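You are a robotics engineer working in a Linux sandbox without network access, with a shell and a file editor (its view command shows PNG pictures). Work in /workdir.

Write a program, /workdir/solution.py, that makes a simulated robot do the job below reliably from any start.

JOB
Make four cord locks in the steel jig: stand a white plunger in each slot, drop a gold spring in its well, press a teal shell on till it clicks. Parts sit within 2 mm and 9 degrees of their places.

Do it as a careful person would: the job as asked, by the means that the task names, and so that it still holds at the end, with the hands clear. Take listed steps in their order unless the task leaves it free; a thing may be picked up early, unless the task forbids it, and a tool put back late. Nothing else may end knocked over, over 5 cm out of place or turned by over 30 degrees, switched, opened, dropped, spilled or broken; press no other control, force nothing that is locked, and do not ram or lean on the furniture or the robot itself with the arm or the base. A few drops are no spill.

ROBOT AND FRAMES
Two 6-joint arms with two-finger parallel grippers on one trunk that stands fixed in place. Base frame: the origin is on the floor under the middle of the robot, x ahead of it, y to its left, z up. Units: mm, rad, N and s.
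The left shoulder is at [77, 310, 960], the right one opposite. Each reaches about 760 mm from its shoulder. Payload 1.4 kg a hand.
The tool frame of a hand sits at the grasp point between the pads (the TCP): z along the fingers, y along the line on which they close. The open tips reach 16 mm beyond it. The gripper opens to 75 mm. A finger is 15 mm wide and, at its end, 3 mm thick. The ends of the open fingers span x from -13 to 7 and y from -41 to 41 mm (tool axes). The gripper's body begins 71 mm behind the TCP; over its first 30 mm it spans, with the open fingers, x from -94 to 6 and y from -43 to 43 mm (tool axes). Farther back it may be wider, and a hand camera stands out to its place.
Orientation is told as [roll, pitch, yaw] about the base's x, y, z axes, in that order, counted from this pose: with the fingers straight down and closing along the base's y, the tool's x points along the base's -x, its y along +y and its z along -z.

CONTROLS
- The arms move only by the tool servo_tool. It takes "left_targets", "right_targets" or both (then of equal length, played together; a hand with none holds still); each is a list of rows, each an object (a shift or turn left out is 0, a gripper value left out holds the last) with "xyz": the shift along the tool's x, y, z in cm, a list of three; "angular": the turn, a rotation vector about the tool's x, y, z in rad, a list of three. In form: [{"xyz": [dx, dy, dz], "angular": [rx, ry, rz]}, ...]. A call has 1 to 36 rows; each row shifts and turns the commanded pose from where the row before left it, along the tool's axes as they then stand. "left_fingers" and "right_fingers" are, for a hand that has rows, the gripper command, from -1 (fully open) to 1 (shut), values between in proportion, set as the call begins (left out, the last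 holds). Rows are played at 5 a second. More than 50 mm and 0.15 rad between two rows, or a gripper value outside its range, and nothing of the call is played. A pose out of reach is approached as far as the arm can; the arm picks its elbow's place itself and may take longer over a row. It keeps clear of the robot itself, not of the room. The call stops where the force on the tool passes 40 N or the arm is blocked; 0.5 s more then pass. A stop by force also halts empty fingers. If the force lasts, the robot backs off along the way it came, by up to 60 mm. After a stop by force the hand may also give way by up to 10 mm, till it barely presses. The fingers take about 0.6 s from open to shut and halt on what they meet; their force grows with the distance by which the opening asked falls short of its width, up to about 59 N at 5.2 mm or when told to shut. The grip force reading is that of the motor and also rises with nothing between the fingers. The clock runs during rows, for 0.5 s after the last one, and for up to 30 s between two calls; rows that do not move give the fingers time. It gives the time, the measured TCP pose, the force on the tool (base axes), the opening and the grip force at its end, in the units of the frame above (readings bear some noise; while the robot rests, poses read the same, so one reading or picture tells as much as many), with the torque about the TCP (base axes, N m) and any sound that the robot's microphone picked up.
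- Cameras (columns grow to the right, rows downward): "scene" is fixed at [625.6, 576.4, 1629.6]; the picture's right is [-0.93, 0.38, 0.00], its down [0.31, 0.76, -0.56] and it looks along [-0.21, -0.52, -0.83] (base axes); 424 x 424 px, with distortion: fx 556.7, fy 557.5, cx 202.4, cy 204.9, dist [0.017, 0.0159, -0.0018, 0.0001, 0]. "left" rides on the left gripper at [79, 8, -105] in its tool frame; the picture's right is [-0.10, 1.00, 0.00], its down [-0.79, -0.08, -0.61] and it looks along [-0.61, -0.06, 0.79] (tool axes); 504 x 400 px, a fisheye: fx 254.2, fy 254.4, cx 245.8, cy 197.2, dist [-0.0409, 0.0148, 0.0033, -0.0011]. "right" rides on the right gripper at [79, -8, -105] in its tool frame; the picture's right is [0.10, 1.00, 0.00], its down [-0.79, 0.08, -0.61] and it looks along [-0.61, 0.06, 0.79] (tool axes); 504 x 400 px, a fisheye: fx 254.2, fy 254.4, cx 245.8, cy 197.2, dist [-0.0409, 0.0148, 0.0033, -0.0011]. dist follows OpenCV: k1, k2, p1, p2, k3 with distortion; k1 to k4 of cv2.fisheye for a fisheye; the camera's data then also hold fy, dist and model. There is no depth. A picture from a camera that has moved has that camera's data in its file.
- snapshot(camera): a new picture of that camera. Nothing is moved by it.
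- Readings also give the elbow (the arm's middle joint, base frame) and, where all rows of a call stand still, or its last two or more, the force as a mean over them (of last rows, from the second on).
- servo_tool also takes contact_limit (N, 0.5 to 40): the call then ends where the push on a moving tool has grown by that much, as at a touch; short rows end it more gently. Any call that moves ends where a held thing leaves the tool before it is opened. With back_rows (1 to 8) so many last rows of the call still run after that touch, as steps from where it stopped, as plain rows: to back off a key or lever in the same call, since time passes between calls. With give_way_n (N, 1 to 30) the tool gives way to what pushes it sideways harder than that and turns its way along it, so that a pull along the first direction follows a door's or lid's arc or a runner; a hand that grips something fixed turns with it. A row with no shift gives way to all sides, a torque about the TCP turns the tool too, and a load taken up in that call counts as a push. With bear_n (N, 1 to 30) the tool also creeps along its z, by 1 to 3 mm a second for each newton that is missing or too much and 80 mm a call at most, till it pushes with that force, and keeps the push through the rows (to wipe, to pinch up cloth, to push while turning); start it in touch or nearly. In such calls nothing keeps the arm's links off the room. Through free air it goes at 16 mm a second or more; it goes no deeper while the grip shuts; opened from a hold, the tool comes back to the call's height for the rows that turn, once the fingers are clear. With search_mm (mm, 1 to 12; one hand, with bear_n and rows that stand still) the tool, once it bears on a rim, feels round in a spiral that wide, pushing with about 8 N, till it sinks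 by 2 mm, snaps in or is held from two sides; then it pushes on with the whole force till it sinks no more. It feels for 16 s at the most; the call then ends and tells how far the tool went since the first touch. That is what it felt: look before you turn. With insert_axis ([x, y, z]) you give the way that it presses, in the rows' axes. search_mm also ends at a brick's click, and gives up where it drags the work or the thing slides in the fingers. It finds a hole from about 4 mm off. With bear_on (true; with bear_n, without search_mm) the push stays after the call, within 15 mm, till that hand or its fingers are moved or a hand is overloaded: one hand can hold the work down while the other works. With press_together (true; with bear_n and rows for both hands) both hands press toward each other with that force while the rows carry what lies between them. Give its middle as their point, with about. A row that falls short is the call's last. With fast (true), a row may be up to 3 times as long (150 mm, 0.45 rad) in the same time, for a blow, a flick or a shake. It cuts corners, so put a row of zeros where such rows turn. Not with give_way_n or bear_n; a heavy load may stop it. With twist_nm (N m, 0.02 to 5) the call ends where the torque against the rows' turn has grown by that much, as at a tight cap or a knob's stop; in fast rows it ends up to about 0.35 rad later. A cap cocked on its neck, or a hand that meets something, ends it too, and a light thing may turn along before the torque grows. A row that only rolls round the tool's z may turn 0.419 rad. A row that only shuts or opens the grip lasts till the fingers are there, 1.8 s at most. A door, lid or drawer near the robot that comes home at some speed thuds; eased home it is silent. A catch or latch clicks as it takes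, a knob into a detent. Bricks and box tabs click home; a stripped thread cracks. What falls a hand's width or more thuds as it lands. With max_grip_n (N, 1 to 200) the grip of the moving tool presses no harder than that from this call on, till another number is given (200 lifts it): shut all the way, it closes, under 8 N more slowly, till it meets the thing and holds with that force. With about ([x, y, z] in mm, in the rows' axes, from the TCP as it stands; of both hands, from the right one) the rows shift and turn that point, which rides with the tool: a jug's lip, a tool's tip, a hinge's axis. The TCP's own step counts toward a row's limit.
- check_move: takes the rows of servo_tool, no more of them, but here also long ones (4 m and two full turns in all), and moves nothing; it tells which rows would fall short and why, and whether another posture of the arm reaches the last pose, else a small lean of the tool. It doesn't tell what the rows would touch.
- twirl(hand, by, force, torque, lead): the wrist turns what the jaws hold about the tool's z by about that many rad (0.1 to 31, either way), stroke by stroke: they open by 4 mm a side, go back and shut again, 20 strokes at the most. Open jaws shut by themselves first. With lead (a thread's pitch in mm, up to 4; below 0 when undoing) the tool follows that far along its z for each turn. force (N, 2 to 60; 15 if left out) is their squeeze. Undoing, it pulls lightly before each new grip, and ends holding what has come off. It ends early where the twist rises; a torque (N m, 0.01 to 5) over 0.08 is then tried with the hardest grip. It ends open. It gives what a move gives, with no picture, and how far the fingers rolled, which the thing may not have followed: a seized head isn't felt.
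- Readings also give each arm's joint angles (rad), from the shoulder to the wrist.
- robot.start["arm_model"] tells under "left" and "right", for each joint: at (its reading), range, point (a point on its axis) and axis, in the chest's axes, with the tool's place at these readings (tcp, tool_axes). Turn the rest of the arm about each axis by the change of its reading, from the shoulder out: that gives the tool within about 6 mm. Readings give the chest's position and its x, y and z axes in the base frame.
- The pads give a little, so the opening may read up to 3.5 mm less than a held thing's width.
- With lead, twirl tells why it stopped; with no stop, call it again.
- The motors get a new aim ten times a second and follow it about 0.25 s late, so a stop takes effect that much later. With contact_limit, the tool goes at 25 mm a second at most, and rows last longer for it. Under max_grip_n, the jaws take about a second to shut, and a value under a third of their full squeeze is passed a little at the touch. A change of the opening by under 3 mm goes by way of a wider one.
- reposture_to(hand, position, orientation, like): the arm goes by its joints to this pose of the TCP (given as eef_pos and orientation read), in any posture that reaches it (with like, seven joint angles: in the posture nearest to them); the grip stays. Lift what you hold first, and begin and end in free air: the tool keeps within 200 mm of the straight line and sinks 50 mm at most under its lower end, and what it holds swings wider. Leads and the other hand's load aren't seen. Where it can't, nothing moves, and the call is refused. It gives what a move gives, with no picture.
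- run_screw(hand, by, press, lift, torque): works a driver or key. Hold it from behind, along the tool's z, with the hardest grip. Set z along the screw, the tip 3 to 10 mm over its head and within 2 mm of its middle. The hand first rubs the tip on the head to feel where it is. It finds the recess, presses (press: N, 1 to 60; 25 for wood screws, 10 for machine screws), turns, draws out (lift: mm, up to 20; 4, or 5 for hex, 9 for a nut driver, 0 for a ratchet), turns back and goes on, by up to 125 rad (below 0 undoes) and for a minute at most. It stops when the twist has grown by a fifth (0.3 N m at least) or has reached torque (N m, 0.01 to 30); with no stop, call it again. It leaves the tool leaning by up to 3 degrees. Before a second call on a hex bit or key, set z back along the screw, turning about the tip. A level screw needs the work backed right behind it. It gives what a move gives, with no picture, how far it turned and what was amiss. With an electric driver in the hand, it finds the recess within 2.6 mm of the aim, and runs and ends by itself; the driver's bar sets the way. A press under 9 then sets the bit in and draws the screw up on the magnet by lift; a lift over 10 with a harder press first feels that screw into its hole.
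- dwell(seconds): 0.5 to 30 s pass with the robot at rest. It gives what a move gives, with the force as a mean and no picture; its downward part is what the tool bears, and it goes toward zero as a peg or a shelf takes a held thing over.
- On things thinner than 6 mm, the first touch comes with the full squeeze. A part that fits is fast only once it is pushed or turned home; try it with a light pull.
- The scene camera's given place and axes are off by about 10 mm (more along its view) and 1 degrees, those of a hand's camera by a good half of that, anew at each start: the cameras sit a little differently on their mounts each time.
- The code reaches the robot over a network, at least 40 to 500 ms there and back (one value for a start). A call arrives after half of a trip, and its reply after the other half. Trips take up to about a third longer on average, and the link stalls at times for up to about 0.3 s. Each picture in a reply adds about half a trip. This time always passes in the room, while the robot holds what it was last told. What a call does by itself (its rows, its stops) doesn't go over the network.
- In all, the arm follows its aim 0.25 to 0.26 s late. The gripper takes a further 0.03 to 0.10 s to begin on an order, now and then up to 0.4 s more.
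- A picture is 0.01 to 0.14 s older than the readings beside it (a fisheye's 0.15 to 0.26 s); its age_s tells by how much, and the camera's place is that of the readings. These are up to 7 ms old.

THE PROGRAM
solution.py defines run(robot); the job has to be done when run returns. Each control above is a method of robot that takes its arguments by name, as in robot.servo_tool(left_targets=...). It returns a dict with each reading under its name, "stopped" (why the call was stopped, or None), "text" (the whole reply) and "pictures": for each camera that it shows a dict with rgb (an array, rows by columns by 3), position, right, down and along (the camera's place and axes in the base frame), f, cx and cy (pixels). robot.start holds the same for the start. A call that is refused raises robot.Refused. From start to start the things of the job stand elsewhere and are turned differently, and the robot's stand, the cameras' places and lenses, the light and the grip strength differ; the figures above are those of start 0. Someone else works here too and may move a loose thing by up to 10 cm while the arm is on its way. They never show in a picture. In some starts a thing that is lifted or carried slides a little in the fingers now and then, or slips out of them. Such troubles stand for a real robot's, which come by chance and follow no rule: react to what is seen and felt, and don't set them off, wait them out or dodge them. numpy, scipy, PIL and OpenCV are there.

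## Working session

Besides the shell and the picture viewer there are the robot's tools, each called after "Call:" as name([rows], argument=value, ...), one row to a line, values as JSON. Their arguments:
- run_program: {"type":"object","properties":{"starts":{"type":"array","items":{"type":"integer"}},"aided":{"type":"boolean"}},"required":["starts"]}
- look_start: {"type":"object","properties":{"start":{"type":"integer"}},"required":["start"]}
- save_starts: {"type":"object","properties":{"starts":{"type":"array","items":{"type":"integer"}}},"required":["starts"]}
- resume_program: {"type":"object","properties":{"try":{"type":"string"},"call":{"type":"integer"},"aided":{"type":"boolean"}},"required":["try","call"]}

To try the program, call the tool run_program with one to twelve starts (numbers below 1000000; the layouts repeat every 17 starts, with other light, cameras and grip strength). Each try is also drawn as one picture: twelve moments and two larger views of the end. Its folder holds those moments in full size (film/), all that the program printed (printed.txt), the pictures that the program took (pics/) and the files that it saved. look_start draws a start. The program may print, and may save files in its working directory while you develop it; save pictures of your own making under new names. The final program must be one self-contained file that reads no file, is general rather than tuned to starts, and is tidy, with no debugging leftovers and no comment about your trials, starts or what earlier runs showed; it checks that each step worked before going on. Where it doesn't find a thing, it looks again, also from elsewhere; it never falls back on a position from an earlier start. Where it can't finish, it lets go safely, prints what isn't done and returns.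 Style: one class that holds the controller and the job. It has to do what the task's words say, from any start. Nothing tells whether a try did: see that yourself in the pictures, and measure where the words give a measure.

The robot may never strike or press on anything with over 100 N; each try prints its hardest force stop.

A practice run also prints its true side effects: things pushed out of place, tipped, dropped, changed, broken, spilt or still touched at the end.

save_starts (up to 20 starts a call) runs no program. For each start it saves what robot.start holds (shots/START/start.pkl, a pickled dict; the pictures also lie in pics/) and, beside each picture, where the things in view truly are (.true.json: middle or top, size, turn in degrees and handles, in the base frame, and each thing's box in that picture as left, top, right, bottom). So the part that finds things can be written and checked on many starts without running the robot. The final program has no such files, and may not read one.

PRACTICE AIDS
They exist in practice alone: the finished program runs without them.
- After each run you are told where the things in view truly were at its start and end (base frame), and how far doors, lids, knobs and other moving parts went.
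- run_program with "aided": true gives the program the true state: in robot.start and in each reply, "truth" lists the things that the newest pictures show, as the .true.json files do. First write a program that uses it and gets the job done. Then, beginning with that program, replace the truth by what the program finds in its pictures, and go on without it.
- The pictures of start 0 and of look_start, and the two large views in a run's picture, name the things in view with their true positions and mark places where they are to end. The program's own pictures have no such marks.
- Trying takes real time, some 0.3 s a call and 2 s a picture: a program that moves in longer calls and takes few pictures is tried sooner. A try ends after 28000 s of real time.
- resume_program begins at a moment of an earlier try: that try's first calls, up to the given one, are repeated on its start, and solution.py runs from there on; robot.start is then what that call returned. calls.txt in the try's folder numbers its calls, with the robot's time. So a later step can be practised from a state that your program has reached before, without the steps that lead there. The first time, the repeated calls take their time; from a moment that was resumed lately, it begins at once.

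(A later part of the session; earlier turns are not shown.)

```bash
cd /workdir; cat src/e_z_loose.py src/f_motion.py
```

```text
    # ---------------------------------------------------------------- the table

    def solids(self):
        """The fixtures and the parts that stand in them, each as a frame and two corners of a box."""
        return [(self.fixture_pose(name), corners) for name, size in FIXTURES.items()
                for corners in [(BOX - UP) * size[:3]] + [corners for _, corners in self.standing(name)]]

    def cast(self, eye, rays):
        """How far rays go, and what they meet: 0 the table, 1 the side of a known thing, 2 its top."""
        depth, face = (self.state[TABLE_STATE] - eye[..., 2]) / np.minimum(rays[..., 2], -0.01), 0
        for (centre, axes), corners in self.solids():
            low, high = ((corner - (eye - centre) @ axes) / (rays @ axes + 1e-9) for corner in corners)
            enter, leave = np.minimum(low, high).max(-1), np.maximum(low, high).min(-1)
            meets = (enter > 0) & (enter < np.minimum(leave, depth))
            depth, face = np.where(meets, enter, depth), np.where(meets, 1 + (enter == high[..., 2]), face)
        return depth, face

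    def level(self, points):
        """Height of the table or the known thing under these points."""
        return 2000 - self.cast(points * [1, 1, 0] + 2000 * UP, -UP)[0]

    def gaps(self, points):
        """How far points lie beside each fixture."""
        poses = [self.fixture_pose(name) for name in FIXTURES]
        return np.array([np.linalg.norm(np.maximum(np.abs((points - centre) @ axes)[..., :2] - np.divide(size[:2], 2), 0), axis=-1)
                         for (centre, axes), size in zip(poses, FIXTURES.values())])

    def nearest_fixture(self, point):
        return list(FIXTURES)[np.argmin(self.gaps(point))]

    def balance(self, view, camera):
        """A picture's depths, the faces that it shows, its colours with the fixtures grey, and the table's colour."""
        rays = self.rays(view, camera, np.moveaxis(np.indices(view.free.shape)[::-1], 0, -1))
        depth, faces = self.cast(camera[0], rays)
        image, fixture, near = cv2.GaussianBlur(view.image, (0, 0), 0.7), faces > 0, (view.free > 0) & (rays[..., 2] < -0.3)
        if (fixture & near).sum() > 300:
            grey = np.median(image[fixture & near], 0) + 1
            image = np.float32(image * grey.mean() / grey)
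        around = near & ~fixture & (cv2.dilate(np.uint8(fixture), np.ones((41, 41))) > 0)
        return depth, faces, image, np.median(image[around if around.sum() > 1000 else near], 0)

    def chart_clutter(self):
        """Map how high other things may stand: up to where the pictures show bare table behind them."""
        ground = np.moveaxis(np.mgrid[2:CHART:5, 2 - CHART:CHART:5, 0:1][..., 0], 0, -1) + self.state[TABLE_STATE] * UP
        points = ground + np.arange(0, CLUTTER, 10.0)[:, None, None, None] * UP
        gaps = self.gaps(ground).min(0)
        bare, count = 0.02 * (gaps < 45), 0.02
        for view in self.overviews:
            camera = self.camera_at(view.hand, view.posture, self.state)
            depth, faces, image, table = self.balance(view, camera)
            tint, usual = (colour - colour.mean(-1, keepdims=True) for colour in (image, table))
            wood = (unit(tint) @ unit(usual) > 0.94) & (tint @ usual / (image.mean(-1) + 20) > 0.4 * usual @ usual / (table.mean() + 20))
            shown = view.free * ~ndimage.binary_dilation(faces, iterations=3) * np.minimum(1, 250 / depth) ** 3
            values = sample(np.float32(np.dstack([wood * shown, shown])), self.project(view, camera, points))
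            bare, count = bare + values[..., 0], count + values[..., 1]
        heights = ndimage.grey_opening(10 * np.cumprod(bare / count < 0.4, 0).sum(0) * (gaps > 9), 2)
        self.clutter = cv2.dilate(np.kron(heights, np.ones((5, 5))).astype(np.float32), np.ones((7, 7)))

    def chart_relief(self):
        """Map the heights of the table, the fixtures and the parts in them, one cell a millimetre."""
        self.relief = np.full_like(self.clutter, self.state[TABLE_STATE])
        for (centre, axes), corners in self.solids():
            cells = (centre + np.array(list(product(*corners.T))) @ axes.T)[:, 1::-1] + [CHART, 0]
            cv2.fillConvexPoly(self.relief, cv2.convexHull(np.int32(np.round(8 * cells))), centre[2] + corners[1, 2], shift=3)

    @staticmethod
    def charted(chart, points):
        cells = np.clip(np.round(points[..., :2] + [0, CHART]).astype(int), 0, np.subtract(chart.shape, 1))
        return chart[cells[..., 0], cells[..., 1]]

    def overlap(self, pose, opening):
        """How far the gripper has to rise to clear the table, the fixtures and the parts in them."""
        points = pose[0] + gripper_shape(opening) @ pose[1].T
        return max(0.0, 0.4 + (self.charted(self.relief, points) - points[:, 2]).max())

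    def free_spots(self):
        """Points among the fixtures where the table is bare."""
        ground = np.mgrid[:CHART:10, -CHART:CHART:10, 0:1].reshape(3, -1).T + self.state[TABLE_STATE] * UP
        gaps = self.gaps(ground).min(0)
        near = ground[gaps < 30, :2]
        among = Delaunay(near).find_simplex(ground[:, :2]) >= 0
        return ground[among & (gaps > 28) & (gaps < 110) & (self.charted(cv2.dilate(self.clutter, np.ones((51, 51))), ground) == 0)]

    # ---------------------------------------------------------------- finding loose parts

    def evidence(self, view, name, place):
        """Layers of a picture: how like the part a pixel is, whether it counts, its depth, tone and edge direction."""
        anchor = self.nearest_fixture(place)
        camera = compose(self.fixture_pose(anchor), self.camera_on(view, anchor, view.state))
        depth, faces, image, table = self.balance(view, camera)
        tones, (red, green, blue), counts = np.log(image + 20), np.moveaxis(image, -1, 0), view.free.copy()

        def usual(layer, size):
            low, span = layer.min(), np.ptp(layer) + 1e-6
            return low + cv2.medianBlur(np.uint8((layer - low) / span * 255 + 0.5), size) * span / 255

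        if name == "shell":
            like = (np.minimum(green, 1.2 * blue) - red) / (green + 25) / 0.2 - 0.4
        elif name == "spring":
            yellow = image @ unit(np.cross([1, 1, 1], table)) / (green + 60) * (red > 0.9 * green)
            like = (yellow - np.maximum(usual(yellow, 21), -0.005)) / 0.04 - 0.15
        else:
            seams = cv2.morphologyEx(np.uint8(faces), cv2.MORPH_GRADIENT, np.ones((5, 5))) > 0
            white, counts = tones.min(-1), counts * ~seams
            nearest = (ndimage.distance_transform_edt((faces != face) | (counts == 0), None, False, True) for face in range(3))
            lighter = white - np.choose(faces, [usual(white[tuple(index)], 61) for index in nearest])
            like = np.minimum(lighter / 0.25 - 0.2, (0.6 - np.ptp(tones, axis=-1)) / 0.2)
        for fixture in ("jig", name):
            for kind, corners in self.standing(fixture):
                if kind == name:
                    self.fill_hull(counts, view, relative(camera, self.fixture_pose(fixture)), list(product(*corners.T)))
        layers = np.dstack([np.clip(like, 0, 1), counts, depth, tones.mean(-1), edge_field(view.image, 0.8)])
        return SimpleNamespace(view=view, camera=camera, layers=np.float32(layers))

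    def read_layers(self, sight, layers, points):
        """The layers at points in the room, with no count for points that a fixture hides, and their pixels."""
        pixels = self.project(sight.view, sight.camera, points)
        values = sample(layers, pixels)
        values[..., 1] *= np.clip((values[..., 2] - np.linalg.norm(points - sight.camera[0], axis=-1) + 4) / 3, 0, 1)
        return values, pixels @ [1, 1j]

    def resemblance(self, sights, name, trials):
        """How well the pictures show a part for each of these trials."""
        ring, tangents, rounding, flat, marks = part_shape(name)
        axes, scores, weights = Rotation.from_euler("ZXY", trials[:, 3:]).as_matrix(), 0.0, 0.0
        for sight in sights:
            toward = unit(sight.camera[0] - trials[:, :3])
            if name == "spring":  # being round, it always faces the camera
                axes[..., 0] = unit(np.cross(toward, axes[..., 2]))
                axes[..., 1] = np.cross(axes[..., 2], axes[..., 0])
            eye = np.einsum("ni,nij->nj", toward, axes)
            normals = np.cross(eye[:, None] * np.copysign(1, eye[:, None, 1:2]), tangents)
            lengths, normals = np.linalg.norm(normals, axis=-1) + 0.1, unit(normals)
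            rim = ring + flat * np.tanh(6 * normals) + rounding * normals
            local = np.hstack([0.5 * rim, rim - 1.2 * normals, rim, rim + 1.6 * normals,
                               np.tile(marks[:, 1:].reshape(-1, 3), (len(trials), 1, 1))])
            values, pixels = self.read_layers(sight, sight.layers, trials[:, None, :3] + local @ axes.transpose(0, 2, 1))
            core, inner, edge, outer, spots = np.split(values, len(ring) * np.arange(1, 5), 1)
            across = np.exp(2j * np.angle(np.subtract(*np.split(pixels, len(ring) * np.arange(1, 5), 1)[1::2])))
            straight = edge[..., 4] * across.real + edge[..., 5] * across.imag
            weight = lengths / lengths.sum(1, keepdims=True) * np.minimum(inner[..., 1], edge[..., 1])
            score = 0.4 * core[..., 0] + 0.6 * inner[..., 0] - 0.7 * outer[..., 0] * outer[..., 1] + EDGE_TRUST[name] * straight
            spots = spots.reshape(len(trials), len(marks), 5, 6)
            darker = np.tanh((np.sort(spots[:, :, 1:, 3])[..., 2] - spots[:, :, 0, 3]) / 0.35)
            facing = np.clip((eye @ marks[:, 0].T - 0.2) / 0.4, 0, 1) * spots[:, :, 0, 1]
            scores = scores + (weight * score).sum(1) + 0.25 * (facing * (darker - 0.4)).sum(1)
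            weights = weights + 0.3 + 0.7 * weight.sum(1)
        return scores / weights

    def refine(self, sights, name, trials, free, rounds=7, keep=8):
        """Improve the best of these trials by ever smaller random steps; its score, and the trial."""
        random = np.random.default_rng(0)
        for size in 0.72 ** np.arange(rounds + 1):
            scores = self.resemblance(sights, name, trials) - 0.12 * np.sin(2 * trials[:, 4]) ** 2
            best = trials[np.argsort(-scores)[:keep]]
            steps = random.normal(0, size * np.array(free), (30 * keep, 6)) * (random.random((30 * keep, 6)) < 0.7)
            trials = np.vstack([best, np.resize(best, steps.shape) + steps])
        return scores.max(), best[0]

    def candidates(self, sights, name, middle, radius):
        """Points about a place, clear of the clutter, where the pictures agree on something like the part."""
        steps = np.arange(-radius, radius + 1, 2.0)
        ground = np.stack(np.broadcast_arrays(middle[0] + steps, middle[1] + steps[:, None], 0.0), -1)
        points = ground + (self.level(ground) + np.array([2.0, 6.0, 11.0, 16.0])[:, None, None])[..., None] * UP
        total, count = 0.0, 0.5
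        for sight in sights:
            like, counts, depth = np.moveaxis(sight.layers[..., :3], -1, 0)
            if name == "plunger":
                like = (like + np.linalg.norm(sight.layers[..., 4:], axis=-1)) / 2
            blob = cv2.GaussianBlur(like * counts, (0, 0), PARTS[name][0] / 6 + 1)
            values = self.read_layers(sight, np.dstack([blob, counts, depth]), points)[0]
            total, count = total + np.sqrt(values[..., 0]) * values[..., 1], count + values[..., 1]
        score, points, found = (total / count * (self.charted(self.clutter, ground) == 0)).ravel(), points.reshape(-1, 3), []
        while len(found) < 14 and score.max() > 0.2:
            found.append(points[np.argmax(score)])
            score[np.linalg.norm((points - found[-1])[:, :2], axis=1) < 4 + PARTS[name][0] / 3] = 0
        return found

    def locate(self, sights, name, seeds):
        """The score and the trial of the likeliest loose part about these points."""
        def possible(fit):
            centre, axes = trial_pose(fit[1])
            return centre[2] - extent(name, axes[2]) > self.state[TABLE_STATE] - 6 and not self.charted(self.clutter, centre)

        random, fits = np.random.default_rng(0), []
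        for seed in seeds:
            trials = np.c_[random.normal(seed, 1 + PARTS[name][0] / 12, (1500, 3)), random.uniform(-np.pi, np.pi, (1500, 3))]
            standing, cocked, lying = np.split(trials, 3)
            standing[:, 4:], cocked[:, 4], lying[:, 4] = 0.0, 0.0, np.pi / 2
            lying[:, 2] = self.level(lying[:, :3]) + PARTS[name][1] / 2
            fits += [self.refine(sights, name, some, [2, 2, 2, 0.2, 0.05, 0.25], 2, 5) for some in (standing, cocked, lying)]
        fits = [self.refine(sights, name, trial + flip[None], [1.5, 1.5, 1.5, 0.15, 0.15, 0.25])
                for _, trial in sorted(filter(possible, fits), key=lambda fit: -fit[0])[:4] for flip in FLIPS]
        return max(filter(possible, fits), key=lambda fit: fit[0], default=(0.0, None))

    def settle(self, name, trial):
        """Correct a trial by what is known of how a part comes to rest."""
        trial = trial.copy()
        if name == "spring":
            axis = trial_pose(trial)[1][:, 2]
            trial[3:] = heading_of(np.copysign(1, axis[2]) * axis), 0.0, np.arccos(abs(axis[2]))
        square = np.round(trial[4:] / (np.pi / 2))
        rested = np.r_[trial[:4], square * np.pi / 2]
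        if square[0] % 2:
            rested[5] = trial[5]
        rested[2] = self.level(trial[:3]) + extent(name, trial_pose(rested)[1][2])
        return rested if np.all(np.abs(rested - trial)[[2, 4, 5]] < [7.5 if square[0] % 2 == 0 else 5.0, 0.45, 0.45]) else trial

    def homes(self, name, slots):
        """The empty pockets and slots for a part, each with the trial of a part that stands there."""
        places = [("jig", slot, SEATED[name]) for slot in slots]
        places += [(name, pocket, -PARTS[name][3]) for pocket in range(4) if pocket not in self.stock[name]]
        return [(fixture, index, self.standing_trial(name, fixture, index, foot)) for fixture, index, foot in places]

    def standing_trial(self, name, fixture, index, foot):
        return np.r_[self.seat(fixture, index, foot + PARTS[name][2] / 2), self.yaw(fixture), 0.0, 0.0]

    # ---------------------------------------------------------------- motion

    def play(self, hand, poses, opening=None, rest=1, **options):
        """Lead a hand through read poses, then let it rest."""
        arm, rows = self.arms[hand], []
        for before, after in zip([arm.command] + poses, poses):
            shift, axes = relative(after, before)
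            rows.append({"xyz": (shift / 10).tolist(), "angular": turn_of(axes).tolist()})
        options[hand + "_targets"] = rows + [{"xyz": [0.0, 0.0, 0.0]}] * rest
        if opening is not None:
            options[hand + "_fingers"] = float(np.clip(1 - 2 * opening / MAX_OPENING, -1, 1))
        self.reading = self.robot.servo_tool(**options)
        arm.command = poses[-1] if poses else arm.command
        if self.reading["stopped"] or distance(arm.command, self.read_pose(hand)) > 35:
            arm.command = self.read_pose(hand)
        if arm.held and opening is None and self.reading[hand + "_opening"] < 1.0:
            self.stray, arm.held = self.foot(hand), None
            raise Setback(f"a part slipped out of the {hand} hand")
        if self.reading["stopped"] and poses:
            raise Setback(f"the {hand} arm was stopped: {self.reading['stopped']}")

    def route(self, hand, goal, step=40.0):
        """Read poses from the last command to a goal: straight if near, else by the joints; a long way ends slowly."""
        arm, start = self.arms[hand], self.arms[hand].command
        first, last = self.solve(hand, start)[0], self.solve(hand, goal)[0]
        swing, shift = turn_of(start[1].T @ goal[1]), goal[0] - start[0]
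        parts = np.linspace(0, 1, 2 + int(distance(start, goal) / min(step / 6, 2.5)))
        poses = [(start[0] + shift * part, start[1] @ turn(swing * part)) for part in parts]
        if np.abs(last - first).max() > 0.3 and (np.linalg.norm(shift[:2]) > 30 or np.linalg.norm(swing) > 0.3):
            for k in range(1, len(parts) - 1):
                position, axes = self.chain(arm, first + (last - first) * parts[k])[0]
                poses[k] = np.r_[position[:2], poses[k][0][2]], axes
        bends = np.abs(np.diff([self.solve(hand, pose)[0] for pose in poses], axis=0)).max(1)
        effort = np.cumsum([max(np.linalg.norm(a[0] - b[0]) / step, np.linalg.norm(turn_of(a[1].T @ b[1])) / 0.11, bend / 0.13)
                            for a, b, bend in zip(poses, poses[1:], bends)])
        marks = np.linspace(0, effort[-1], int(effort[-1]) + 2)[1:]
        if distance(start, goal) > 25 and step > 10:
            marks = np.r_[marks[:-1], effort[-1] - np.array([0.4, 0.12, 0.0]) * marks[0]]
        return [poses[1 + min(np.searchsorted(effort, mark), len(effort) - 1)] for mark in marks]

    def go(self, hand, true, step=40.0, rest=2, **options):
        """Move to a true pose."""
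        goal = self.read_for(hand, true)
        if self.solve(hand, goal)[1] < -0.03:
            raise Setback(f"a pose is out of the {hand} arm's reach")
        poses = self.route(hand, goal, step)
        while len(poses) > 32:
            self.play(hand, poses[:24], rest=0)
            poses = poses[24:]
        self.play(hand, poses, rest=rest, **options)

    def shift(self, hand, vector, step=5.0, **options):
        """Shift a hand's command along a straight line."""
        position, axes = self.arms[hand].command
        count = int(np.linalg.norm(vector) / step) + 1
        self.play(hand, [(position + vector * k / count, axes) for k in range(1, count + 1)], **options)

    def steer(self, hand, true, gain=1.0, step=5.0):
        """Shift the command by what the tool lacks of a true pose."""
        if self.push(hand) > 12:
            raise Setback(f"something is in the {hand} hand's way")
        arm, goal = self.arms[hand], self.read_for(hand, true)
        position = arm.command[0] + gain * (goal[0] - self.read_pose(hand)[0])
        self.play(hand, self.route(hand, (position, goal[1]), step), rest=0)

    def miss(self, hand, true):
        """How far the tool is from a true pose; its height counts little."""
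        return np.linalg.norm((true[0] - self.true_pose(hand)[0]) * [1, 1, 0.3])

    def align(self, hand, target, tolerance, observe):
        """Bring the tool to a pose that moves with what is observed, against the joints' friction."""
        for _ in range(3):
            for _ in range(6):
                if self.miss(hand, target()) > tolerance:
                    self.steer(hand, target(), gain=0.7)
            observe()
            if self.miss(hand, target()) < tolerance + 0.25:
                return
        if self.miss(hand, target()) > 3.0:
            raise Setback(f"the {hand} hand does not get to its place")

    def watch(self, hand, name):
        """Look at a fixture from close by."""
        for _ in range(2):
            if name in self.look(hand, name).matched:
                return
        raise Setback(f"the {name} fixture is not where it was")

    def overhead(self, hand, true):
        """The pose at travelling height over a true pose, drawn in as far as the reach requires."""
        position = np.r_[true[0][:2], self.state[TABLE_STATE] + TRAVEL]
        inward = unit((self.arms[hand].upright[0] - position) * [1, 1, 0])
        for _ in range(30):
            angles, margin = self.solve(hand, self.read_for(hand, (position, true[1])))
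            if angles[2] > ELBOW.travel and margin > -0.02:
                break
            position = position + 3 * inward
        return position, true[1]

    def rise(self, hand):
        """Leave a fixture upward."""
        if self.true_pose(hand)[0][2] < self.state[TABLE_STATE] + TRAVEL - 15:
            self.shift(hand, 25 * UP, step=13.0, rest=0)
            self.go(hand, self.overhead(hand, self.true_pose(hand)), rest=0)

    def park(self, hand):
        home = np.array([260.0, 460.0 * SIDE[hand], 980.0]), tool_axes(0.0)
        if distance(home, self.true_pose(hand)) > 80:
            self.rise(hand)
            self.go(hand, home, rest=0)

    def make_room(self, hand):
        for other in HANDS:
            if other != hand:
                self.park(other)
```

```bash
cd /workdir; cat src/g_plan.py; cat dev.py x7.py x6.py
```

```text
    # ---------------------------------------------------------------- planning

    def yaw(self, name):
        return self.state[FIXTURE_STATE[name]][2]

    def pose_of(self, part):
        """A part's middle and axes; one in a pocket goes with its holder."""
        if part.pocket is None:
            return trial_pose(part.trial)
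        return trial_pose(self.standing_trial(part.name, part.name, part.pocket, -PARTS[part.name][3]))

    def strain(self, hand, pose, opening):
        """How awkward a true pose is; infinite where it is out of reach or a known thing is in the way."""
        if self.solve(hand, pose)[1] < -0.45 or self.overlap(pose, opening) > 1:
            return np.inf
        read, points = self.read_for(hand, pose), pose[0] + gripper_shape(opening) @ pose[1].T
        (angles, margin), heights = self.solve(hand, read), points[:, 2] - self.state[TABLE_STATE]
        margin = min(margin, self.solve(hand, raised(read, 30.0))[1])
        if margin < 0 or np.any((points + read[0] - pose[0])[:, 0] < np.where(heights < TRUNK.step, TRUNK.low, TRUNK.high)):
            return np.inf
        cluttered = np.any(self.charted(self.clutter, points) > heights + 1)
        return 2 * max(0.0, 0.1 - margin) + 2 * max(0.0, ELBOW.good - angles[2]) ** 2 + 0.02 * abs(angles[5]) + 10 * cluttered

    def stance(self, name, hand, endwise, tilt, slot):
        """The cost and the heading, told from the jig's yaw, of the best way to hold a part in a slot."""
        point, opening = self.seat("jig", slot, RELEASE[name] + GRIP_HEIGHT[name]), PARTS[name][not endwise] + 4
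        turns = np.arange(8) * np.pi / 4 if name == "spring" else np.array([0.0, np.pi]) + endwise * np.pi / 2
        return min((self.strain(hand, grip_pose(point, self.yaw("jig") + angle, tilt), opening), angle) for angle in turns)

    def grips(self, name, pose, leeways=LEEWAYS[:1]):
        """The ways to take a part with this pose, each with its cost and the tilt that would stand the part upright."""
        (centre, axes), height, grips = pose, PARTS[name][2], []
        level = centre[2] + extent(name, axes[2]) - height + GRIP_HEIGHT[name]
        sides = [turn(angle * UP)[:, 1] for angle in np.arange(0, 2 * np.pi, np.pi / (4 if name == "spring" else 2))]
        for closing, (room, shift), tilt in product(sides + [UP, -UP], leeways, TILTS):
            if abs(axes[2] @ closing) > 0.4:
                continue
            heading, span = heading_of(axes @ closing) - np.pi / 2, PARTS[name][np.argmax(np.abs(closing))]
            ahead, own = turn(heading * UP)[:, 0], axes
            if name == "spring" and ahead @ axes[:, 2] < -0.7:  # either end may be its head
                own = axes * [1, -1, -1]
            lean = 0.0 if closing[2] else np.arctan2(ahead @ own[:, 2], own[2, 2])
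            tool = grip_pose(np.r_[(centre + (10 - height / 2) * own[:, 2] + shift * ahead)[:2], level], heading, tilt)
            lift = self.overlap(tool, span + room)
            tool = raised(tool, lift)
            edge = np.linspace([-6, 0, TIP], [7, 0, TIP], 14) @ tool[1].T + tool[0] - centre
            edge = edge[edge[:, 2] < edge[:, 2].min() + 1.5]
            if lift > 0.5 and edge[:, 2].min() > -1.2 or np.abs(edge @ ahead).min() > 0.6 * extent(name, ahead @ axes) + 0.3:
                continue
            endwise = name != "spring" and abs(closing[0]) > 0.9
            cost = 2 * (tilt - TILT.easy) ** 2 + 0.3 * endwise + abs(closing[2]) + 0.1 * (leeways[0][0] - room + abs(shift))
            grips += [SimpleNamespace(
                hand=hand, endwise=endwise, tilt=tilt, upright=tilt + lean, span=span, opening=span + room, low=lift > 0.5,
                direct=axes[2, 2] > 0.9999 and tilt >= TILT.easy and not shift,
                hold=relative((centre, own), tool), pose=relative(tool, pose),
                cost=cost + self.strain(hand, tool, span + room) + self.random.uniform(0, 0.3 * self.setbacks))
                for hand in HANDS]
        return [grip for grip in grips if grip.cost < np.inf]

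    def erecting(self, name, pose):
        """The cost of gripping a lying part so that it can be stood upright, even if it lies a little askew."""
        heads = [pose[1][:, 2], -pose[1][:, 2]][:1 + (name == "spring")]
        return min(max(self.strain(hand, grip_pose(np.r_[pose[0][:2], self.state[TABLE_STATE] + 7.5], heading_of(head) + skew,
                                                   TILT.least), PARTS[name][0] + 11) for skew in (-0.12, 0.12))
                   for hand in HANDS for head in heads)

    def detour(self, name, grips, onward):
        """The cost, the grip and the tool's pose of a good way to set a part on the table, for gripping it anew.

        The part is stood upright where that can be done; else it is laid so that the next grip can do so.
        """
        spots, found = self.free_spots(), []
        ways = [(grip, tilt, (tool_axes(0.0, tilt) @ grip.hold[1])[2, 2]) for grip in grips
                for tilt in {grip.tilt, np.clip(grip.upright, TILT.least, TILT.most)}]
        for some, rate in (([way for way in ways if way[2] > 0.995], onward),
                           ([way for way in ways if abs(way[2]) < 0.5], partial(self.erecting, name))):
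            costs, rated = np.array([grip.cost + 3 * min(abs(up), 1 - up) for grip, _, up in some]), 0
            for attempt in range(3000 if some and len(spots) else 0):
                index = np.argmin(costs + self.random.exponential(0.3 + attempt / 500, len(costs)) * 10)
                (grip, tilt, _), spot = some[index], self.random.choice(spots)
                tool_turn = tool_axes(self.random.uniform(-np.pi, np.pi), tilt)
                offset, axes = compose((0.0, tool_turn), grip.hold)
                centre = spot + extent(name, axes[2]) * UP
                tool = raised((centre - offset, tool_turn), min(5.0, self.overlap((centre - offset, tool_turn), grip.opening)))
                cost = costs[index] + self.strain(grip.hand, tool, grip.opening)
                rated += cost < np.inf
                if cost < np.inf and (cost := cost + rate((centre, axes))) < np.inf:
                    found.append((cost, grip, tool))
                if len(found) >= 12 or rated >= 250:
                    break
            if found:
                break
        return min(found, key=lambda way: way[0], default=(np.inf, None, None))

    def plan(self, parts, slots):
        """The part to take next and its grip; then its slot and the heading there, or else a pose on the table.

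        Parts are paired with slots so that the remaining pairs stay feasible. A stray part comes first.
        """
        name, stance = parts[0].name, cache(partial(self.stance, parts[0].name))

        def direct(grips, slot):
            ways = [(grip, *stance(grip.hand, grip.endwise, grip.tilt, slot)) for grip in grips if grip.direct]
            return min(((grip.cost + cost, grip, angle) for grip, cost, angle in ways),
                       key=lambda way: way[0], default=(np.inf, None, None))

        def onward(pose):
            return direct(self.grips(name, (pose[0], turn(heading_of(pose[1][:, 0]) * UP))), slot)[0]

        self.chart_relief()
        grips = [self.grips(name, self.pose_of(part), LEEWAYS if part.pocket is None else LEEWAYS[:1])
                 for part in parts[:len(slots)]]
        ways = [{slot: direct(some, slot) for slot in slots} for some in grips]
        order = min(permutations(slots, len(ways)),
                    key=lambda order: sum(min(way[slot][0], 3.0) ** 2 for way, slot in zip(ways, order)))
        hardest = np.argsort([-way[slot][0] for way, slot in zip(ways, order)])
        for index in [0] if parts[0].pocket is None else hardest:
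            cost, grip, angle = ways[index][slot := order[index]]
            if cost > REGRIP and (other := self.detour(name, grips[index], onward))[0] + REGRIP < cost:
                return parts[index], other[1], None, other[2]
            if cost < np.inf:
                return parts[index], grip, slot, angle
        raise Impasse(f"no way is found to bring a {name} to the jig")


import pickle, time, traceback, copy
np.set_printoptions(suppress=True, linewidth=220, precision=2)
NM={'plunger':'white plunger','spring':'gold spring','shell':'teal shell'}
LOG=open('dev.txt','w',buffering=1); out=print
def print(*a): out(*(('!!!',) if str(a[0]).startswith(('Setback','Giving','Not done')) else ()),*a,file=LOG)
class Rec:
    def __init__(s, robot):
        s.r = robot; s.start = robot.start; s.Refused = robot.Refused; s.log = [('start', {}, robot.start)]; s.truth = robot.start.get('truth'); s.fix = {}
        s.things = {}; s.note(robot.start)
    def note(s, r):
        if r.get('truth'):
            s.truth = r['truth']
            for t in s.truth:
                if t['name'] not in NM.values() and t['name'] != 'cord lock shell':
                    o = s.fix.get(t['name'])
                    if o and np.linalg.norm(np.subtract(o['centre'], t['centre'])) > 4: print('!!! MOVED', t['name'], o['centre'], o['yaw'], t['centre'], t['yaw'])
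                    s.fix[t['name']] = t
    def __getattr__(s, name):
        def f(**k):
            r = getattr(s.r, name)(**k); q = dict(r); q['pictures'] = {c: {a: b for a, b in p.items() if a != 'rgb'} for c, p in (r.get('pictures') or {}).items()}
            s.log.append((name, k, q)); s.note(r)
            if name != 'snapshot':
                h = k.get('hand') or ('left' if 'left_targets' in k else 'right')
                print('   ', len(s.log) - 1, h[0], 't', r['time_s'], r[h + '_eef_pos'], 'F', r[h + '_contact_force'], 'op', r[h + '_opening'], r[h + '_grip_force'], r['stopped'] or '', r.get('heard') or '')
            return r
        return f
    def near(s, p, d=15):
        return [(t['name'][-6:], t['centre'], t['yaw'], t['tilt']) for t in s.truth or [] if t['name'] in NM.values() and np.linalg.norm(np.array(t['centre'])[:2] - p[:2]) < d]
class Dev(CordLockJob):
    def make_view(s, *a):
        v = CordLockJob.make_view(s, *a); v.n = len(s.robot.log) - 1; return v
    def world(s, fx, pose):
        F = s.robot.fix.get('steel jig' if fx == 'jig' else fx + ' holder')
        if not F: return None
        y = np.radians(F['yaw']); y += np.pi * np.round((s.yaw(fx) - y) / np.pi)
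        return compose((np.r_[F['centre'][:2], 740 + FIXTURES[fx][2]], turn(y * UP)), relative(pose, s.fixture_pose(fx)))
    def measure(s, v, target=None):
        t0 = time.process_time(); CordLockJob.measure(s, v, target); hand = v.hand; a = s.arms[hand]; tool = s.true_pose(hand, v.read); msg = ''
        if a.held and target in s.found:
            nm = a.held.name; c = compose(compose(tool, a.held.pose), (np.array([0, 0, PARTS[nm][2] / 2]), np.eye(3))); w = s.world(target, c)
            T = [t for t in s.robot.truth or [] if t['name'] == NM[nm]]
            msg = f'foot {relative(compose(tool, a.held.pose), s.fixture_pose(target))[0]}'
            if w and T:
                t = min(T, key=lambda t: np.linalg.norm(w[0] - t['centre'])); e = w[0] - t['centre']; hd = unit((tool[1] @ [-1, 0, 0]) * [1, 1, 0])
                msg += f" ERR {nm} {np.array([e @ hd, e @ np.cross(UP, hd), e[2]])} true {t['centre']} {t['yaw']} {t['tilt']}"
        elif target == 'jig': msg = str(s.robot.near(tool[0], 20))
        print('  look', v.n, hand[0], target, ' '.join(f"{n[:3]}{'' if n in v.matched else '!'}:" + ','.join(f'{a:.2f}/{b:.1f}' for a, b in m) for n, m in v.seen.items()), f'{time.process_time()-t0:.1f}s', msg)
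        s.notes.append(('look', v.n, hand, s.state.copy(), a.mount, a.command, s.spread.copy(), copy.deepcopy((s.stages, s.stock, a.held, s.found))))
        return v
    def plan(s, parts, slots):
        t0 = time.process_time(); part, g, slot, goal = p = CordLockJob.plan(s, parts, slots)
        print('PLAN', part.name, part.pocket, f'{g.hand} end={g.endwise} tilt={g.tilt} up={g.upright:.2f} op={g.opening} low={g.low} cost={g.cost:.2f}', 'slot', slot, goal if slot is not None else (goal[0], np.arctan2(-goal[1][1, 0], -goal[1][0, 0]).round(2)), f'{time.process_time()-t0:.1f}s'); return p
    def truth_near(s, name, p, d=40):
        T = {tuple(t['centre']): (t['centre'], t['yaw'], t['tilt']) for _, _, r in s.robot.log[-9:] for t in r.get('truth') or [] if t['name'] == NM[name]}
        return sorted([t for t in T.values() if np.linalg.norm(np.subtract(t[0], p)[:2]) < d], key=lambda t: np.linalg.norm(np.subtract(t[0], p)))[:2]
    def show(s, name, t):
        if t is None: return 'None'
        fx = s.nearest_fixture(t[:3]); w = s.world(fx, trial_pose(t)) or trial_pose(t)
        return f"{w[0].round(1)} ang {np.degrees((t[3:] + np.pi) % (2 * np.pi) - np.pi).round()} tilt {np.degrees(np.arccos(np.clip(w[1][2, 2], -1, 1))):.0f} TRUE {s.truth_near(name, w[0])}"
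    def inspect(s, name, slots, place, radius):
        n = len(s.robot.log); t0 = time.process_time(); sc, t = CordLockJob.inspect(s, name, slots, place, radius)
        ids = [i for i in range(n, len(s.robot.log)) if s.robot.log[i][0] == 'snapshot']; s.notes.append(('inspect', name, slots, place, radius, ids, sc, t))
        print('!!! INSPECT', name, place.round(), radius, ids, f'score {sc:.2f}', s.show(name, t), f'{time.process_time()-t0:.0f}s'); return sc, t
    def settle(s, name, t):
        t = CordLockJob.settle(s, name, t); print('!!! SETTLE', s.show(name, t)); return t
    def adopt(s, *a):
        ok = CordLockJob.adopt(s, *a)
        if ok: print('!!! ADOPTED', s.stages, s.stock)
        return ok
    def tamp(s, *a):
        ok = CordLockJob.tamp(s, *a); print('!!! TAMP', ok); return ok
    def refine(s, sights, name, trials, free, *a):
        sc, t = CordLockJob.refine(s, sights, name, trials, free, *a)
        if free[0] == 0.8:
            other = [CordLockJob.refine(s, sights, name, s.standing_trial(name, 'jig', k, SEATED[name])[None], free)[0] for k in range(4) if s.stages[k] == list(PARTS).index(name) and np.linalg.norm(s.seat('jig', k)[:2] - t[:2]) > 20][:1]
            print('SEEN', name, sights[0].view.n, f'{sc:.2f}', np.round(other, 2), s.show(name, t))
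        elif free[0] == 3.0: print('!!! FOLLOW', sights[0].view.n, sights[0].view.matched, f'{sc:.2f}', (t - trials[0])[:2], s.show(name, t))
        return sc, t
    def chart_clutter(s):
        CordLockJob.chart_clutter(s); s.notes.append(('clutter', s.clutter[::5, ::5].copy(), s.state.copy()))
def run(robot):
    r = Rec(robot); J = Dev(r); J.notes = []
    try: go(J, r)
    except Exception: print(traceback.format_exc())
    finally:
        print('END stages', J.stages, 'calls', len(r.log)); out('END stages', J.stages, 'calls', len(r.log))
        pickle.dump(r.log, open('log.pkl', 'wb')); pickle.dump(J.notes, open('notes.pkl', 'wb'))
def go(J,r): J.run()
def go(J,r):
    rng=np.random.default_rng(int(abs(r.start['left_eef_pos'][0])*10)); fit=J.fit_part
    todo={n:list(rng.permutation(['holder','table','jig','table'])[:DROPS]) for n in PARTS}; count={n:0 for n in PARTS}
    def fit_part(h,slot,ang):
        held=J.arms[h].held; name=held.name; done=sum(st>list(PARTS).index(name) for st in J.stages)
        if not todo[name] or done<count[name]: return fit(h,slot,ang)
        what=todo[name].pop(); count[name]=done+1
        if what=='holder': J.shift(h,rng.uniform(10,45)*UP,step=15)
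        else:
            A=tool_axes(J.yaw('jig')+ang,held.tilt); P=J.seat('jig',slot,ENTRY[name]+rng.uniform(12,45))-A@held.pose[0]
            if what=='table': P=0.5*(P+J.true_pose(h)[0])+np.r_[rng.uniform(-30,30,2),0]; P[2]=rng.uniform(825,850)
            J.travel(h,(P,A)); J.go(h,(P,A))
        J.stray=J.foot(h); J.arms[h].held=None; print('!!! DROP',what,name,J.stray,len(r.log))
        J.shift(h,np.r_[rng.normal(0,2,2),8],opening=J.reading[h+'_opening']+14,rest=5)
        raise Setback('dropped')
    J.fit_part=fit_part; J.run()
DROPS=2
```

```bash
cd /workdir; cat src/h_steps.py
```

```text
    # ---------------------------------------------------------------- steps

    def survey(self):
        """Place the cameras relative to the fingers, and find all fixtures from several places."""
        starts = {hand: self.make_view(hand, self.robot.start["pictures"][hand]) for hand in HANDS}
        for hand in HANDS:
            self.make_room(hand)
            views = [starts[hand]]
            for x, y, z, heading in LOOKOUTS:
                self.go(hand, (np.array([x, y * SIDE[hand], z]), tool_axes(heading * SIDE[hand], TILT.easy)), opening=12.0)
                views.append(self.snap(hand))
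            if not self.calibrate_fingers(views[:2]) and not self.calibrate_fingers(views[2:]):
                raise Setback(f"the {hand} camera does not show the fingers")
            for view in views:
                self.mask_gripper(view)
                self.overviews.append(self.measure(view))
        for hand in HANDS[::-1]:
            self.seek(hand, set(FIXTURES))
        if missing := set(FIXTURES) - self.found:
            raise Setback(f"fixtures not found: {', '.join(sorted(missing))}")
        self.chart_clutter()

    def seek(self, hand, names):
        """Look over the table from further places, until these fixtures are found."""
        for x, y, z, heading in MORE_LOOKOUTS:
            if names <= self.found:
                return
            self.make_room(hand)
            self.go(hand, (np.array([x, y * SIDE[hand], z]), tool_axes(heading * SIDE[hand], 0.26)))
            self.overviews.append(self.look(hand))

    def travel(self, hand, true, opening=None):
        """Bring a hand over a pose, with the other one out of the way."""
        self.make_room(hand)
        self.rise(hand)
        self.go(hand, self.overhead(hand, true), opening=opening)

    def arrive(self, hand, name, target, opening=None):
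        """Travel to over a pose at a fixture; find the fixture anew if it is not there any more."""
        for _ in range(2):
            self.travel(hand, target(), opening)
            if name in self.look(hand, name).matched:
                return
            self.play(hand, [], rest=5)
            if name in (view := self.look(hand, name)).matched:
                return
            self.found.discard(name)
            if not self.discover(view, name):
                self.seek(hand, {name})
            self.found.add(name)
        raise Setback(f"the {name} fixture is not where it was")

    def follow(self, hand, part):
        """Look at a loose part, and correct its place."""
        sight = self.evidence(self.look(hand), part.name, part.trial[:3])
        score, trial = self.refine([sight], part.name, part.trial[None], [3.0, 3.0, 0.0, 0.0, 0.0, 0.0])
        if score < 0.6 * LIKENESS[part.name]:
            raise Setback(f"the {part.name} is not where it was")
        part.trial = trial

    def pick(self, part, grip):
        """Take a part out of its pocket, or from where it has come to rest."""
        hand, name, loose = grip.hand, part.name, part.pocket is None
        observe = partial(self.look, hand) if loose else partial(self.watch, hand, name)

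        def target(over=0.0):
            return raised(compose(self.pose_of(part), grip.pose), over)

        if loose:
            self.travel(hand, target(), grip.opening)
            self.follow(hand, part)
            self.go(hand, target(28.0))
            self.follow(hand, part)
        else:
            self.arrive(hand, name, target, grip.opening)
            self.go(hand, target(20.0))
            observe()
        self.steer(hand, target(11.0))
        self.steer(hand, target(3.0 * grip.low))
        self.align(hand, lambda: target(3.0 * grip.low), 0.7, observe)
        if grip.low:
            self.touch_down(hand)
        self.play(hand, [], opening=grip.span + 2.5)
        self.play(hand, [], opening=0.0, rest=3)
        self.loosen(name, 0.5, 0.005)
        observe()
        position, axes = self.true_pose(hand)
        self.stray = self.pose_of(part)[0]
        if not loose:
            self.stock[name].remove(part.pocket)
        if not max(1.0, grip.span - 3.5) < self.reading[hand + "_opening"] < grip.span + 1.5:
            raise Setback(f"the fingers closed to {self.reading[hand + '_opening']} mm on a {name}")
        tilt = np.arctan2(-axes[2, 0], -axes[2, 2])
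        own = tool_axes(0.0, tilt).T @ tool_axes(0.0, grip.tilt) @ grip.hold[1]
        foot = axes.T @ (self.stray - position) * [1, 0, 1] - (PARTS[name][2] / 2 - 0.3) * own[:, 2]
        self.stray, self.arms[hand].held = None, SimpleNamespace(name=name, grip=grip, tilt=tilt, pose=(foot, own))
        self.shift(hand, 15 * UP)
        self.loosen(name, 0.7, 0.007)
        self.look(hand, None if loose else name)

    def foot(self, hand):
        """Where the held part's foot is."""
        return compose(self.true_pose(hand), self.arms[hand].held.pose)[0]

    def let_go(self, hand):
        """Open the fingers a little, and draw them off upward."""
        if self.arms[hand].held:
            self.stray, self.arms[hand].held = self.foot(hand), None
        self.play(hand, [], opening=self.reading[hand + "_opening"] + 9, rest=3)
        self.shift(hand, 22 * UP)

    def set_down(self, hand, pose):
        """Set the held part on the table."""
        self.travel(hand, pose)
        self.look(hand)
        self.go(hand, raised(pose, 25.0))
        self.steer(hand, raised(pose, 6.0))
        self.touch_down(hand)
        self.let_go(hand)

    def fit_part(self, hand, slot, angle):
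        """Bring the held part to a slot of the jig, and fit it there."""
        held = self.arms[hand].held
        name, start = held.name, ENTRY[held.name]

        def target(height, offset=(0.0, 0.0)):
            heading = self.yaw("jig") + angle
            axes = tool_axes(heading, held.tilt)
            return self.seat("jig", slot, height) + turn(heading * UP) @ np.r_[offset, 0] - axes @ held.pose[0], axes

        def sunk():
            return self.foot(hand)[2] - self.seat("jig", slot)[2]

        self.arrive(hand, "jig", lambda: target(start))
        self.go(hand, target(start + 20))
        self.watch(hand, "jig")
        self.steer(hand, target(start + 10))
        for offset in PECKS:
            self.steer(hand, target(start + 3, offset))
            self.align(hand, partial(target, start + 3, offset), 0.45, partial(self.watch, hand, "jig"))
            done = getattr(self, "fit_" + name)(hand, sunk)
            self.loosen("jig", 0.2, 0.002)
            if done:
                break
            self.shift(hand, (start + 7 - sunk() + self.lead(hand)) * UP)
            self.watch(hand, "jig")
        else:
            raise Setback(f"a {name} does not go in at slot {slot + 1}")
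        self.let_go(hand)
        if name in SEEN:
            seated = self.standing_trial(name, "jig", slot, SEATED[name])
            sight = self.evidence(self.look(hand, "jig"), name, seated[:3])
            if self.refine([sight], name, seated[None], [0.8, 0.8, 0.4, 0.03, 0.08, 0.03])[0] < SEEN[name]:
                raise Setback(f"no {name} is seen at slot {slot + 1}")
        self.stray = None
        self.stages[slot] += 1

    def tamp(self, slot):
        """With the fingertips, press home a shell that has fallen onto its plunger; true at a click."""
        self.chart_relief()
        ways = product(HANDS, (False, True), [tilt for tilt in TILTS if tilt >= TILT.easy])
        _, angle, hand, tilt = min((cost + tilt, angle, hand, tilt) for hand, endwise, tilt in ways
                                   for cost, angle in [self.stance("shell", hand, endwise, tilt, slot)])

        def target(over):
            axes = tool_axes(self.yaw("jig") + angle, tilt)
            return self.seat("jig", slot, PARTS["shell"][2] + over) - axes @ [6.0, 0.0, TIP], axes

        self.arrive(hand, "jig", partial(target, 0.0), opening=2.0)
        self.go(hand, target(25.0))
        self.watch(hand, "jig")
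        self.steer(hand, target(8.0))
        self.align(hand, partial(target, 8.0), 0.6, partial(self.watch, hand, "jig"))
        clicked = self.press(hand, 26.0, 18.0)
        self.shift(hand, (10 + self.lead(hand)) * UP)
        self.loosen("jig", 0.5, 0.005)
        return clicked

    def lead(self, hand):
        """How far the command lies under the tool."""
        return (self.read_pose(hand)[0] - self.arms[hand].command[0])[2]

    def push(self, hand):
        return self.reading[hand + "_contact_force"][2]

    def press(self, hand, way, force):
        """Lower the command by this way at most, until the tool pushes with this force; true at a click."""
        while way > 0 and self.push(hand) < force and self.lead(hand) < force + 2:
            self.shift(hand, -min(way, 2.0) * UP, rest=0)
            way -= 2.0
            if self.reading.get("heard"):
                return True
        return False

    def wiggle(self, hand, sink, radius):
        """Lower the command along a narrow helix."""
        position, axes = self.arms[hand].command
        parts = np.arange(1, 9) / 8
        circle = np.c_[np.cos(4 * np.pi * parts), np.sin(4 * np.pi * parts), 0 * parts] * radius * (parts < 1)[:, None]
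        self.play(hand, [(position + offset - sink * part * UP, axes) for part, offset in zip(parts, circle)])

    def relax(self, hand):
        """Take the push off the tool."""
        self.shift(hand, max(0.0, self.lead(hand) - 1.5) * UP)

    def touch_down(self, hand):
        """Lower the tool until it, or what it holds, rests lightly on what lies under it."""
        self.press(hand, 18.0, 4.0)
        if self.push(hand) < 4.0 and self.lead(hand) < 6.0:
            raise Setback(f"the {hand} hand feels nothing under it")
        self.relax(hand)

    def fit_plunger(self, hand, sunk):
        """Lower a plunger into its slot until it stands on the bottom."""
        self.press(hand, 16.0, 5.0)
        for radius in (1.2, 2.2):
            if sunk() > SEATED["plunger"] + 1.2:
                self.wiggle(hand, 0.5, radius)
                self.press(hand, 8.0, 6.0)
        self.relax(hand)
        self.watch(hand, "jig")
        return sunk() < SEATED["plunger"] + 2.5

    def fit_spring(self, hand, sunk):
        """Lower a spring into the plunger's well, from where it drops the rest of the way."""
        depth = RELEASE["spring"]
        self.press(hand, sunk() - depth + 4.0 - self.lead(hand), 4.0)
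        if sunk() > depth:
            self.wiggle(hand, 1.0, 1.5)
            self.press(hand, sunk() - depth + 4.0 - self.lead(hand), 4.0)
        self.watch(hand, "jig")
        return sunk() < depth

    def fit_shell(self, hand, sunk):
        """Slide a shell over plunger and spring, and press until it clicks."""
        clicked = self.press(hand, 30.0, 8.0) or sunk() < 7.0 and self.press(hand, 14.0, 20.0)
        self.relax(hand)
        return clicked

    # ---------------------------------------------------------------- stray parts

    def outlook(self, hand, place, side):
        """The cost and the pose for looking at a place, this far round from the arm's own direction."""
        heading = heading_of(place - self.arms[hand].upright[0]) + side
        over, ways = np.r_[place[:2], self.state[TABLE_STATE] + 100], []
        for back, tilt in product((15, 60, 110, -25), (TILT.easy, 0.35, 0.53)):
            pose = over - back * turn(heading * UP)[:, 0], tool_axes(heading, tilt)
            ways.append((self.strain(hand, pose, MAX_OPENING) + abs(back - 15) / 100 + tilt, pose))
        return min(ways, key=lambda way: way[0])

    def inspect(self, name, slots, place, radius):
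        """Look at a place from several sides; the score and the trial of the likeliest part there."""
        self.chart_relief()
        ways = {hand: [self.outlook(hand, place, side) for side in (-1.5, -0.5, 0.5, 1.5)] for hand in HANDS}
        hand, views = min(HANDS, key=lambda hand: sum(min(cost, 3.0) for cost, _ in ways[hand])), []
        for cost, pose in ways[hand]:
            if cost < 3.0:
                self.make_room(hand)
                self.rise(hand)
                self.go(hand, pose, opening=70.0)
                views.append(self.look(hand))
        if len(views) < 2:
            return 0.0, None
        sights = [self.evidence(view, name, place) for view in views]
        seeds = [trial[:3] for _, _, trial in self.homes(name, slots) if np.linalg.norm((trial[:3] - place)[:2]) < radius]
        return self.locate(sights, name, seeds + self.candidates(sights, name, place, radius))

    def find(self, name, slots):
        """The trial of the stray part; it is sought where it was last, then farther and farther from there."""
        ring = [self.stray + 150 * turn(sixth * np.pi / 3 * UP)[:, 0] for sixth in range(6)]
        for place in [self.stray, *ring, *(self.fixture_pose(fixture)[0] for fixture in FIXTURES)]:
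            score, trial = self.inspect(name, slots, place, 100.0)
            if score > 0.8 * LIKENESS[name] and np.linalg.norm((trial[:3] - place)[:2]) > 40:
                score, trial = self.inspect(name, slots, trial[:3], 20.0)
            if score > LIKENESS[name] or score > 0.6 * LIKENESS[name] and self.home_of(name, slots, trial):
                self.stray = trial[:3]
                return trial
        self.stray = None
        raise Setback(f"a {name} is lost")

    def home_of(self, name, slots, trial):
        """The fixture and the pocket or slot in which a found part stands, if any."""
        for fixture, index, home in self.homes(name, slots):
            offset, axes = relative(trial_pose(trial), trial_pose(home))
            if name == "spring":  # too little of it shows over a plunger to tell how it stands
                upright = fixture == "jig" or abs(axes[2, 2]) > 0.9
            else:
                upright = (abs(axes[2, 2]) if fixture == "jig" else axes[2, 2]) > 0.9 and abs(axes[0, 0]) > 0.93
            if upright and np.linalg.norm(offset[:2]) < 3 + PARTS[name][1] / 4 and abs(offset[2]) < 6.0:
                return fixture, index
        return None

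    def adopt(self, name, fixture, index):
        """Book the stray part in its pocket or slot; false for a shell that does not go home there."""
        if fixture != "jig":
            self.stock[name].append(index)
        elif name != "shell" or self.tamp(index):
            self.stages[index] += 1
        else:
            return False
        self.stray = None
        return True

    def free_hands(self):
        """After a setback, set aside what a hand still holds, and draw the hands off."""
        for hand, arm in self.arms.items():
            if arm.held:
                self.rise(hand)
                self.chart_relief()
                pose = self.detour(arm.held.name, [arm.held.grip], lambda pose: 0.0)[2]
                if pose is None:
                    self.press(hand, TRAVEL + 20, 4.0)
                    self.let_go(hand)
                else:
                    self.set_down(hand, pose)
            elif self.true_pose(hand)[0][2] < self.state[TABLE_STATE] + TRAVEL / 2:
                self.let_go(hand)

    # ---------------------------------------------------------------- the job

    def advance(self, name, slots):
        """Fit one more part of a kind, or bring it a step nearer to that."""
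        parts = [SimpleNamespace(name=name, pocket=pocket) for pocket in self.stock[name]]
        if self.stray is not None:
            trial = self.find(name, slots)
            if (home := self.home_of(name, slots, trial)) and self.adopt(name, *home):
                return
            parts.insert(0, SimpleNamespace(name=name, pocket=None, trial=self.settle(name, trial)))
        part, grip, slot, goal = self.plan(parts, slots)
        self.pick(part, grip)
        if slot is None:
            self.set_down(grip.hand, goal)
        else:
            self.fit_part(grip.hand, slot, goal)

    def complete(self, stage, name):
        """Fit a part of this kind at every slot that is ready for it."""
        steps = 0
        while (slots := [slot for slot in range(4) if self.stages[slot] == stage]) and (
                self.stock[name] or self.stray is not None or any(arm.held for arm in self.arms.values())):
            try:
                if self.setbacks:
                    self.free_hands()
                self.advance(name, slots)
            except Setback as setback:
                print(f"Setback: {setback}.")
                self.setbacks += 1
                steps += setback.steps
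            else:
                steps += 1
            if self.stages.count(stage) < len(slots):
                steps = self.setbacks = 0
            elif steps >= PATIENCE:
                self.free_hands()
                if self.stray is None and self.stock[name]:
                    self.stock[name].pop()
                self.stray, steps = None, 0

    def run(self):
        try:
            self.survey()
            for stage, name in enumerate(PARTS):
                self.complete(stage, name)
        except (Setback, self.robot.Refused) as setback:
            print(f"Giving up: {setback}.")
        for step in (self.free_hands, *(partial(self.park, hand) for hand in HANDS)):
            with suppress(Setback, self.robot.Refused):
                step()
        for slot, stage in enumerate(self.stages):
            if stage < len(PARTS):
                print(f"Not done: slot {slot + 1} lacks its {', '.join(list(PARTS)[stage:])}.")
        if min(self.stages) == len(PARTS):
            print("All four cord locks are made.")


def run(robot):
    CordLockJob(robot).run()
```

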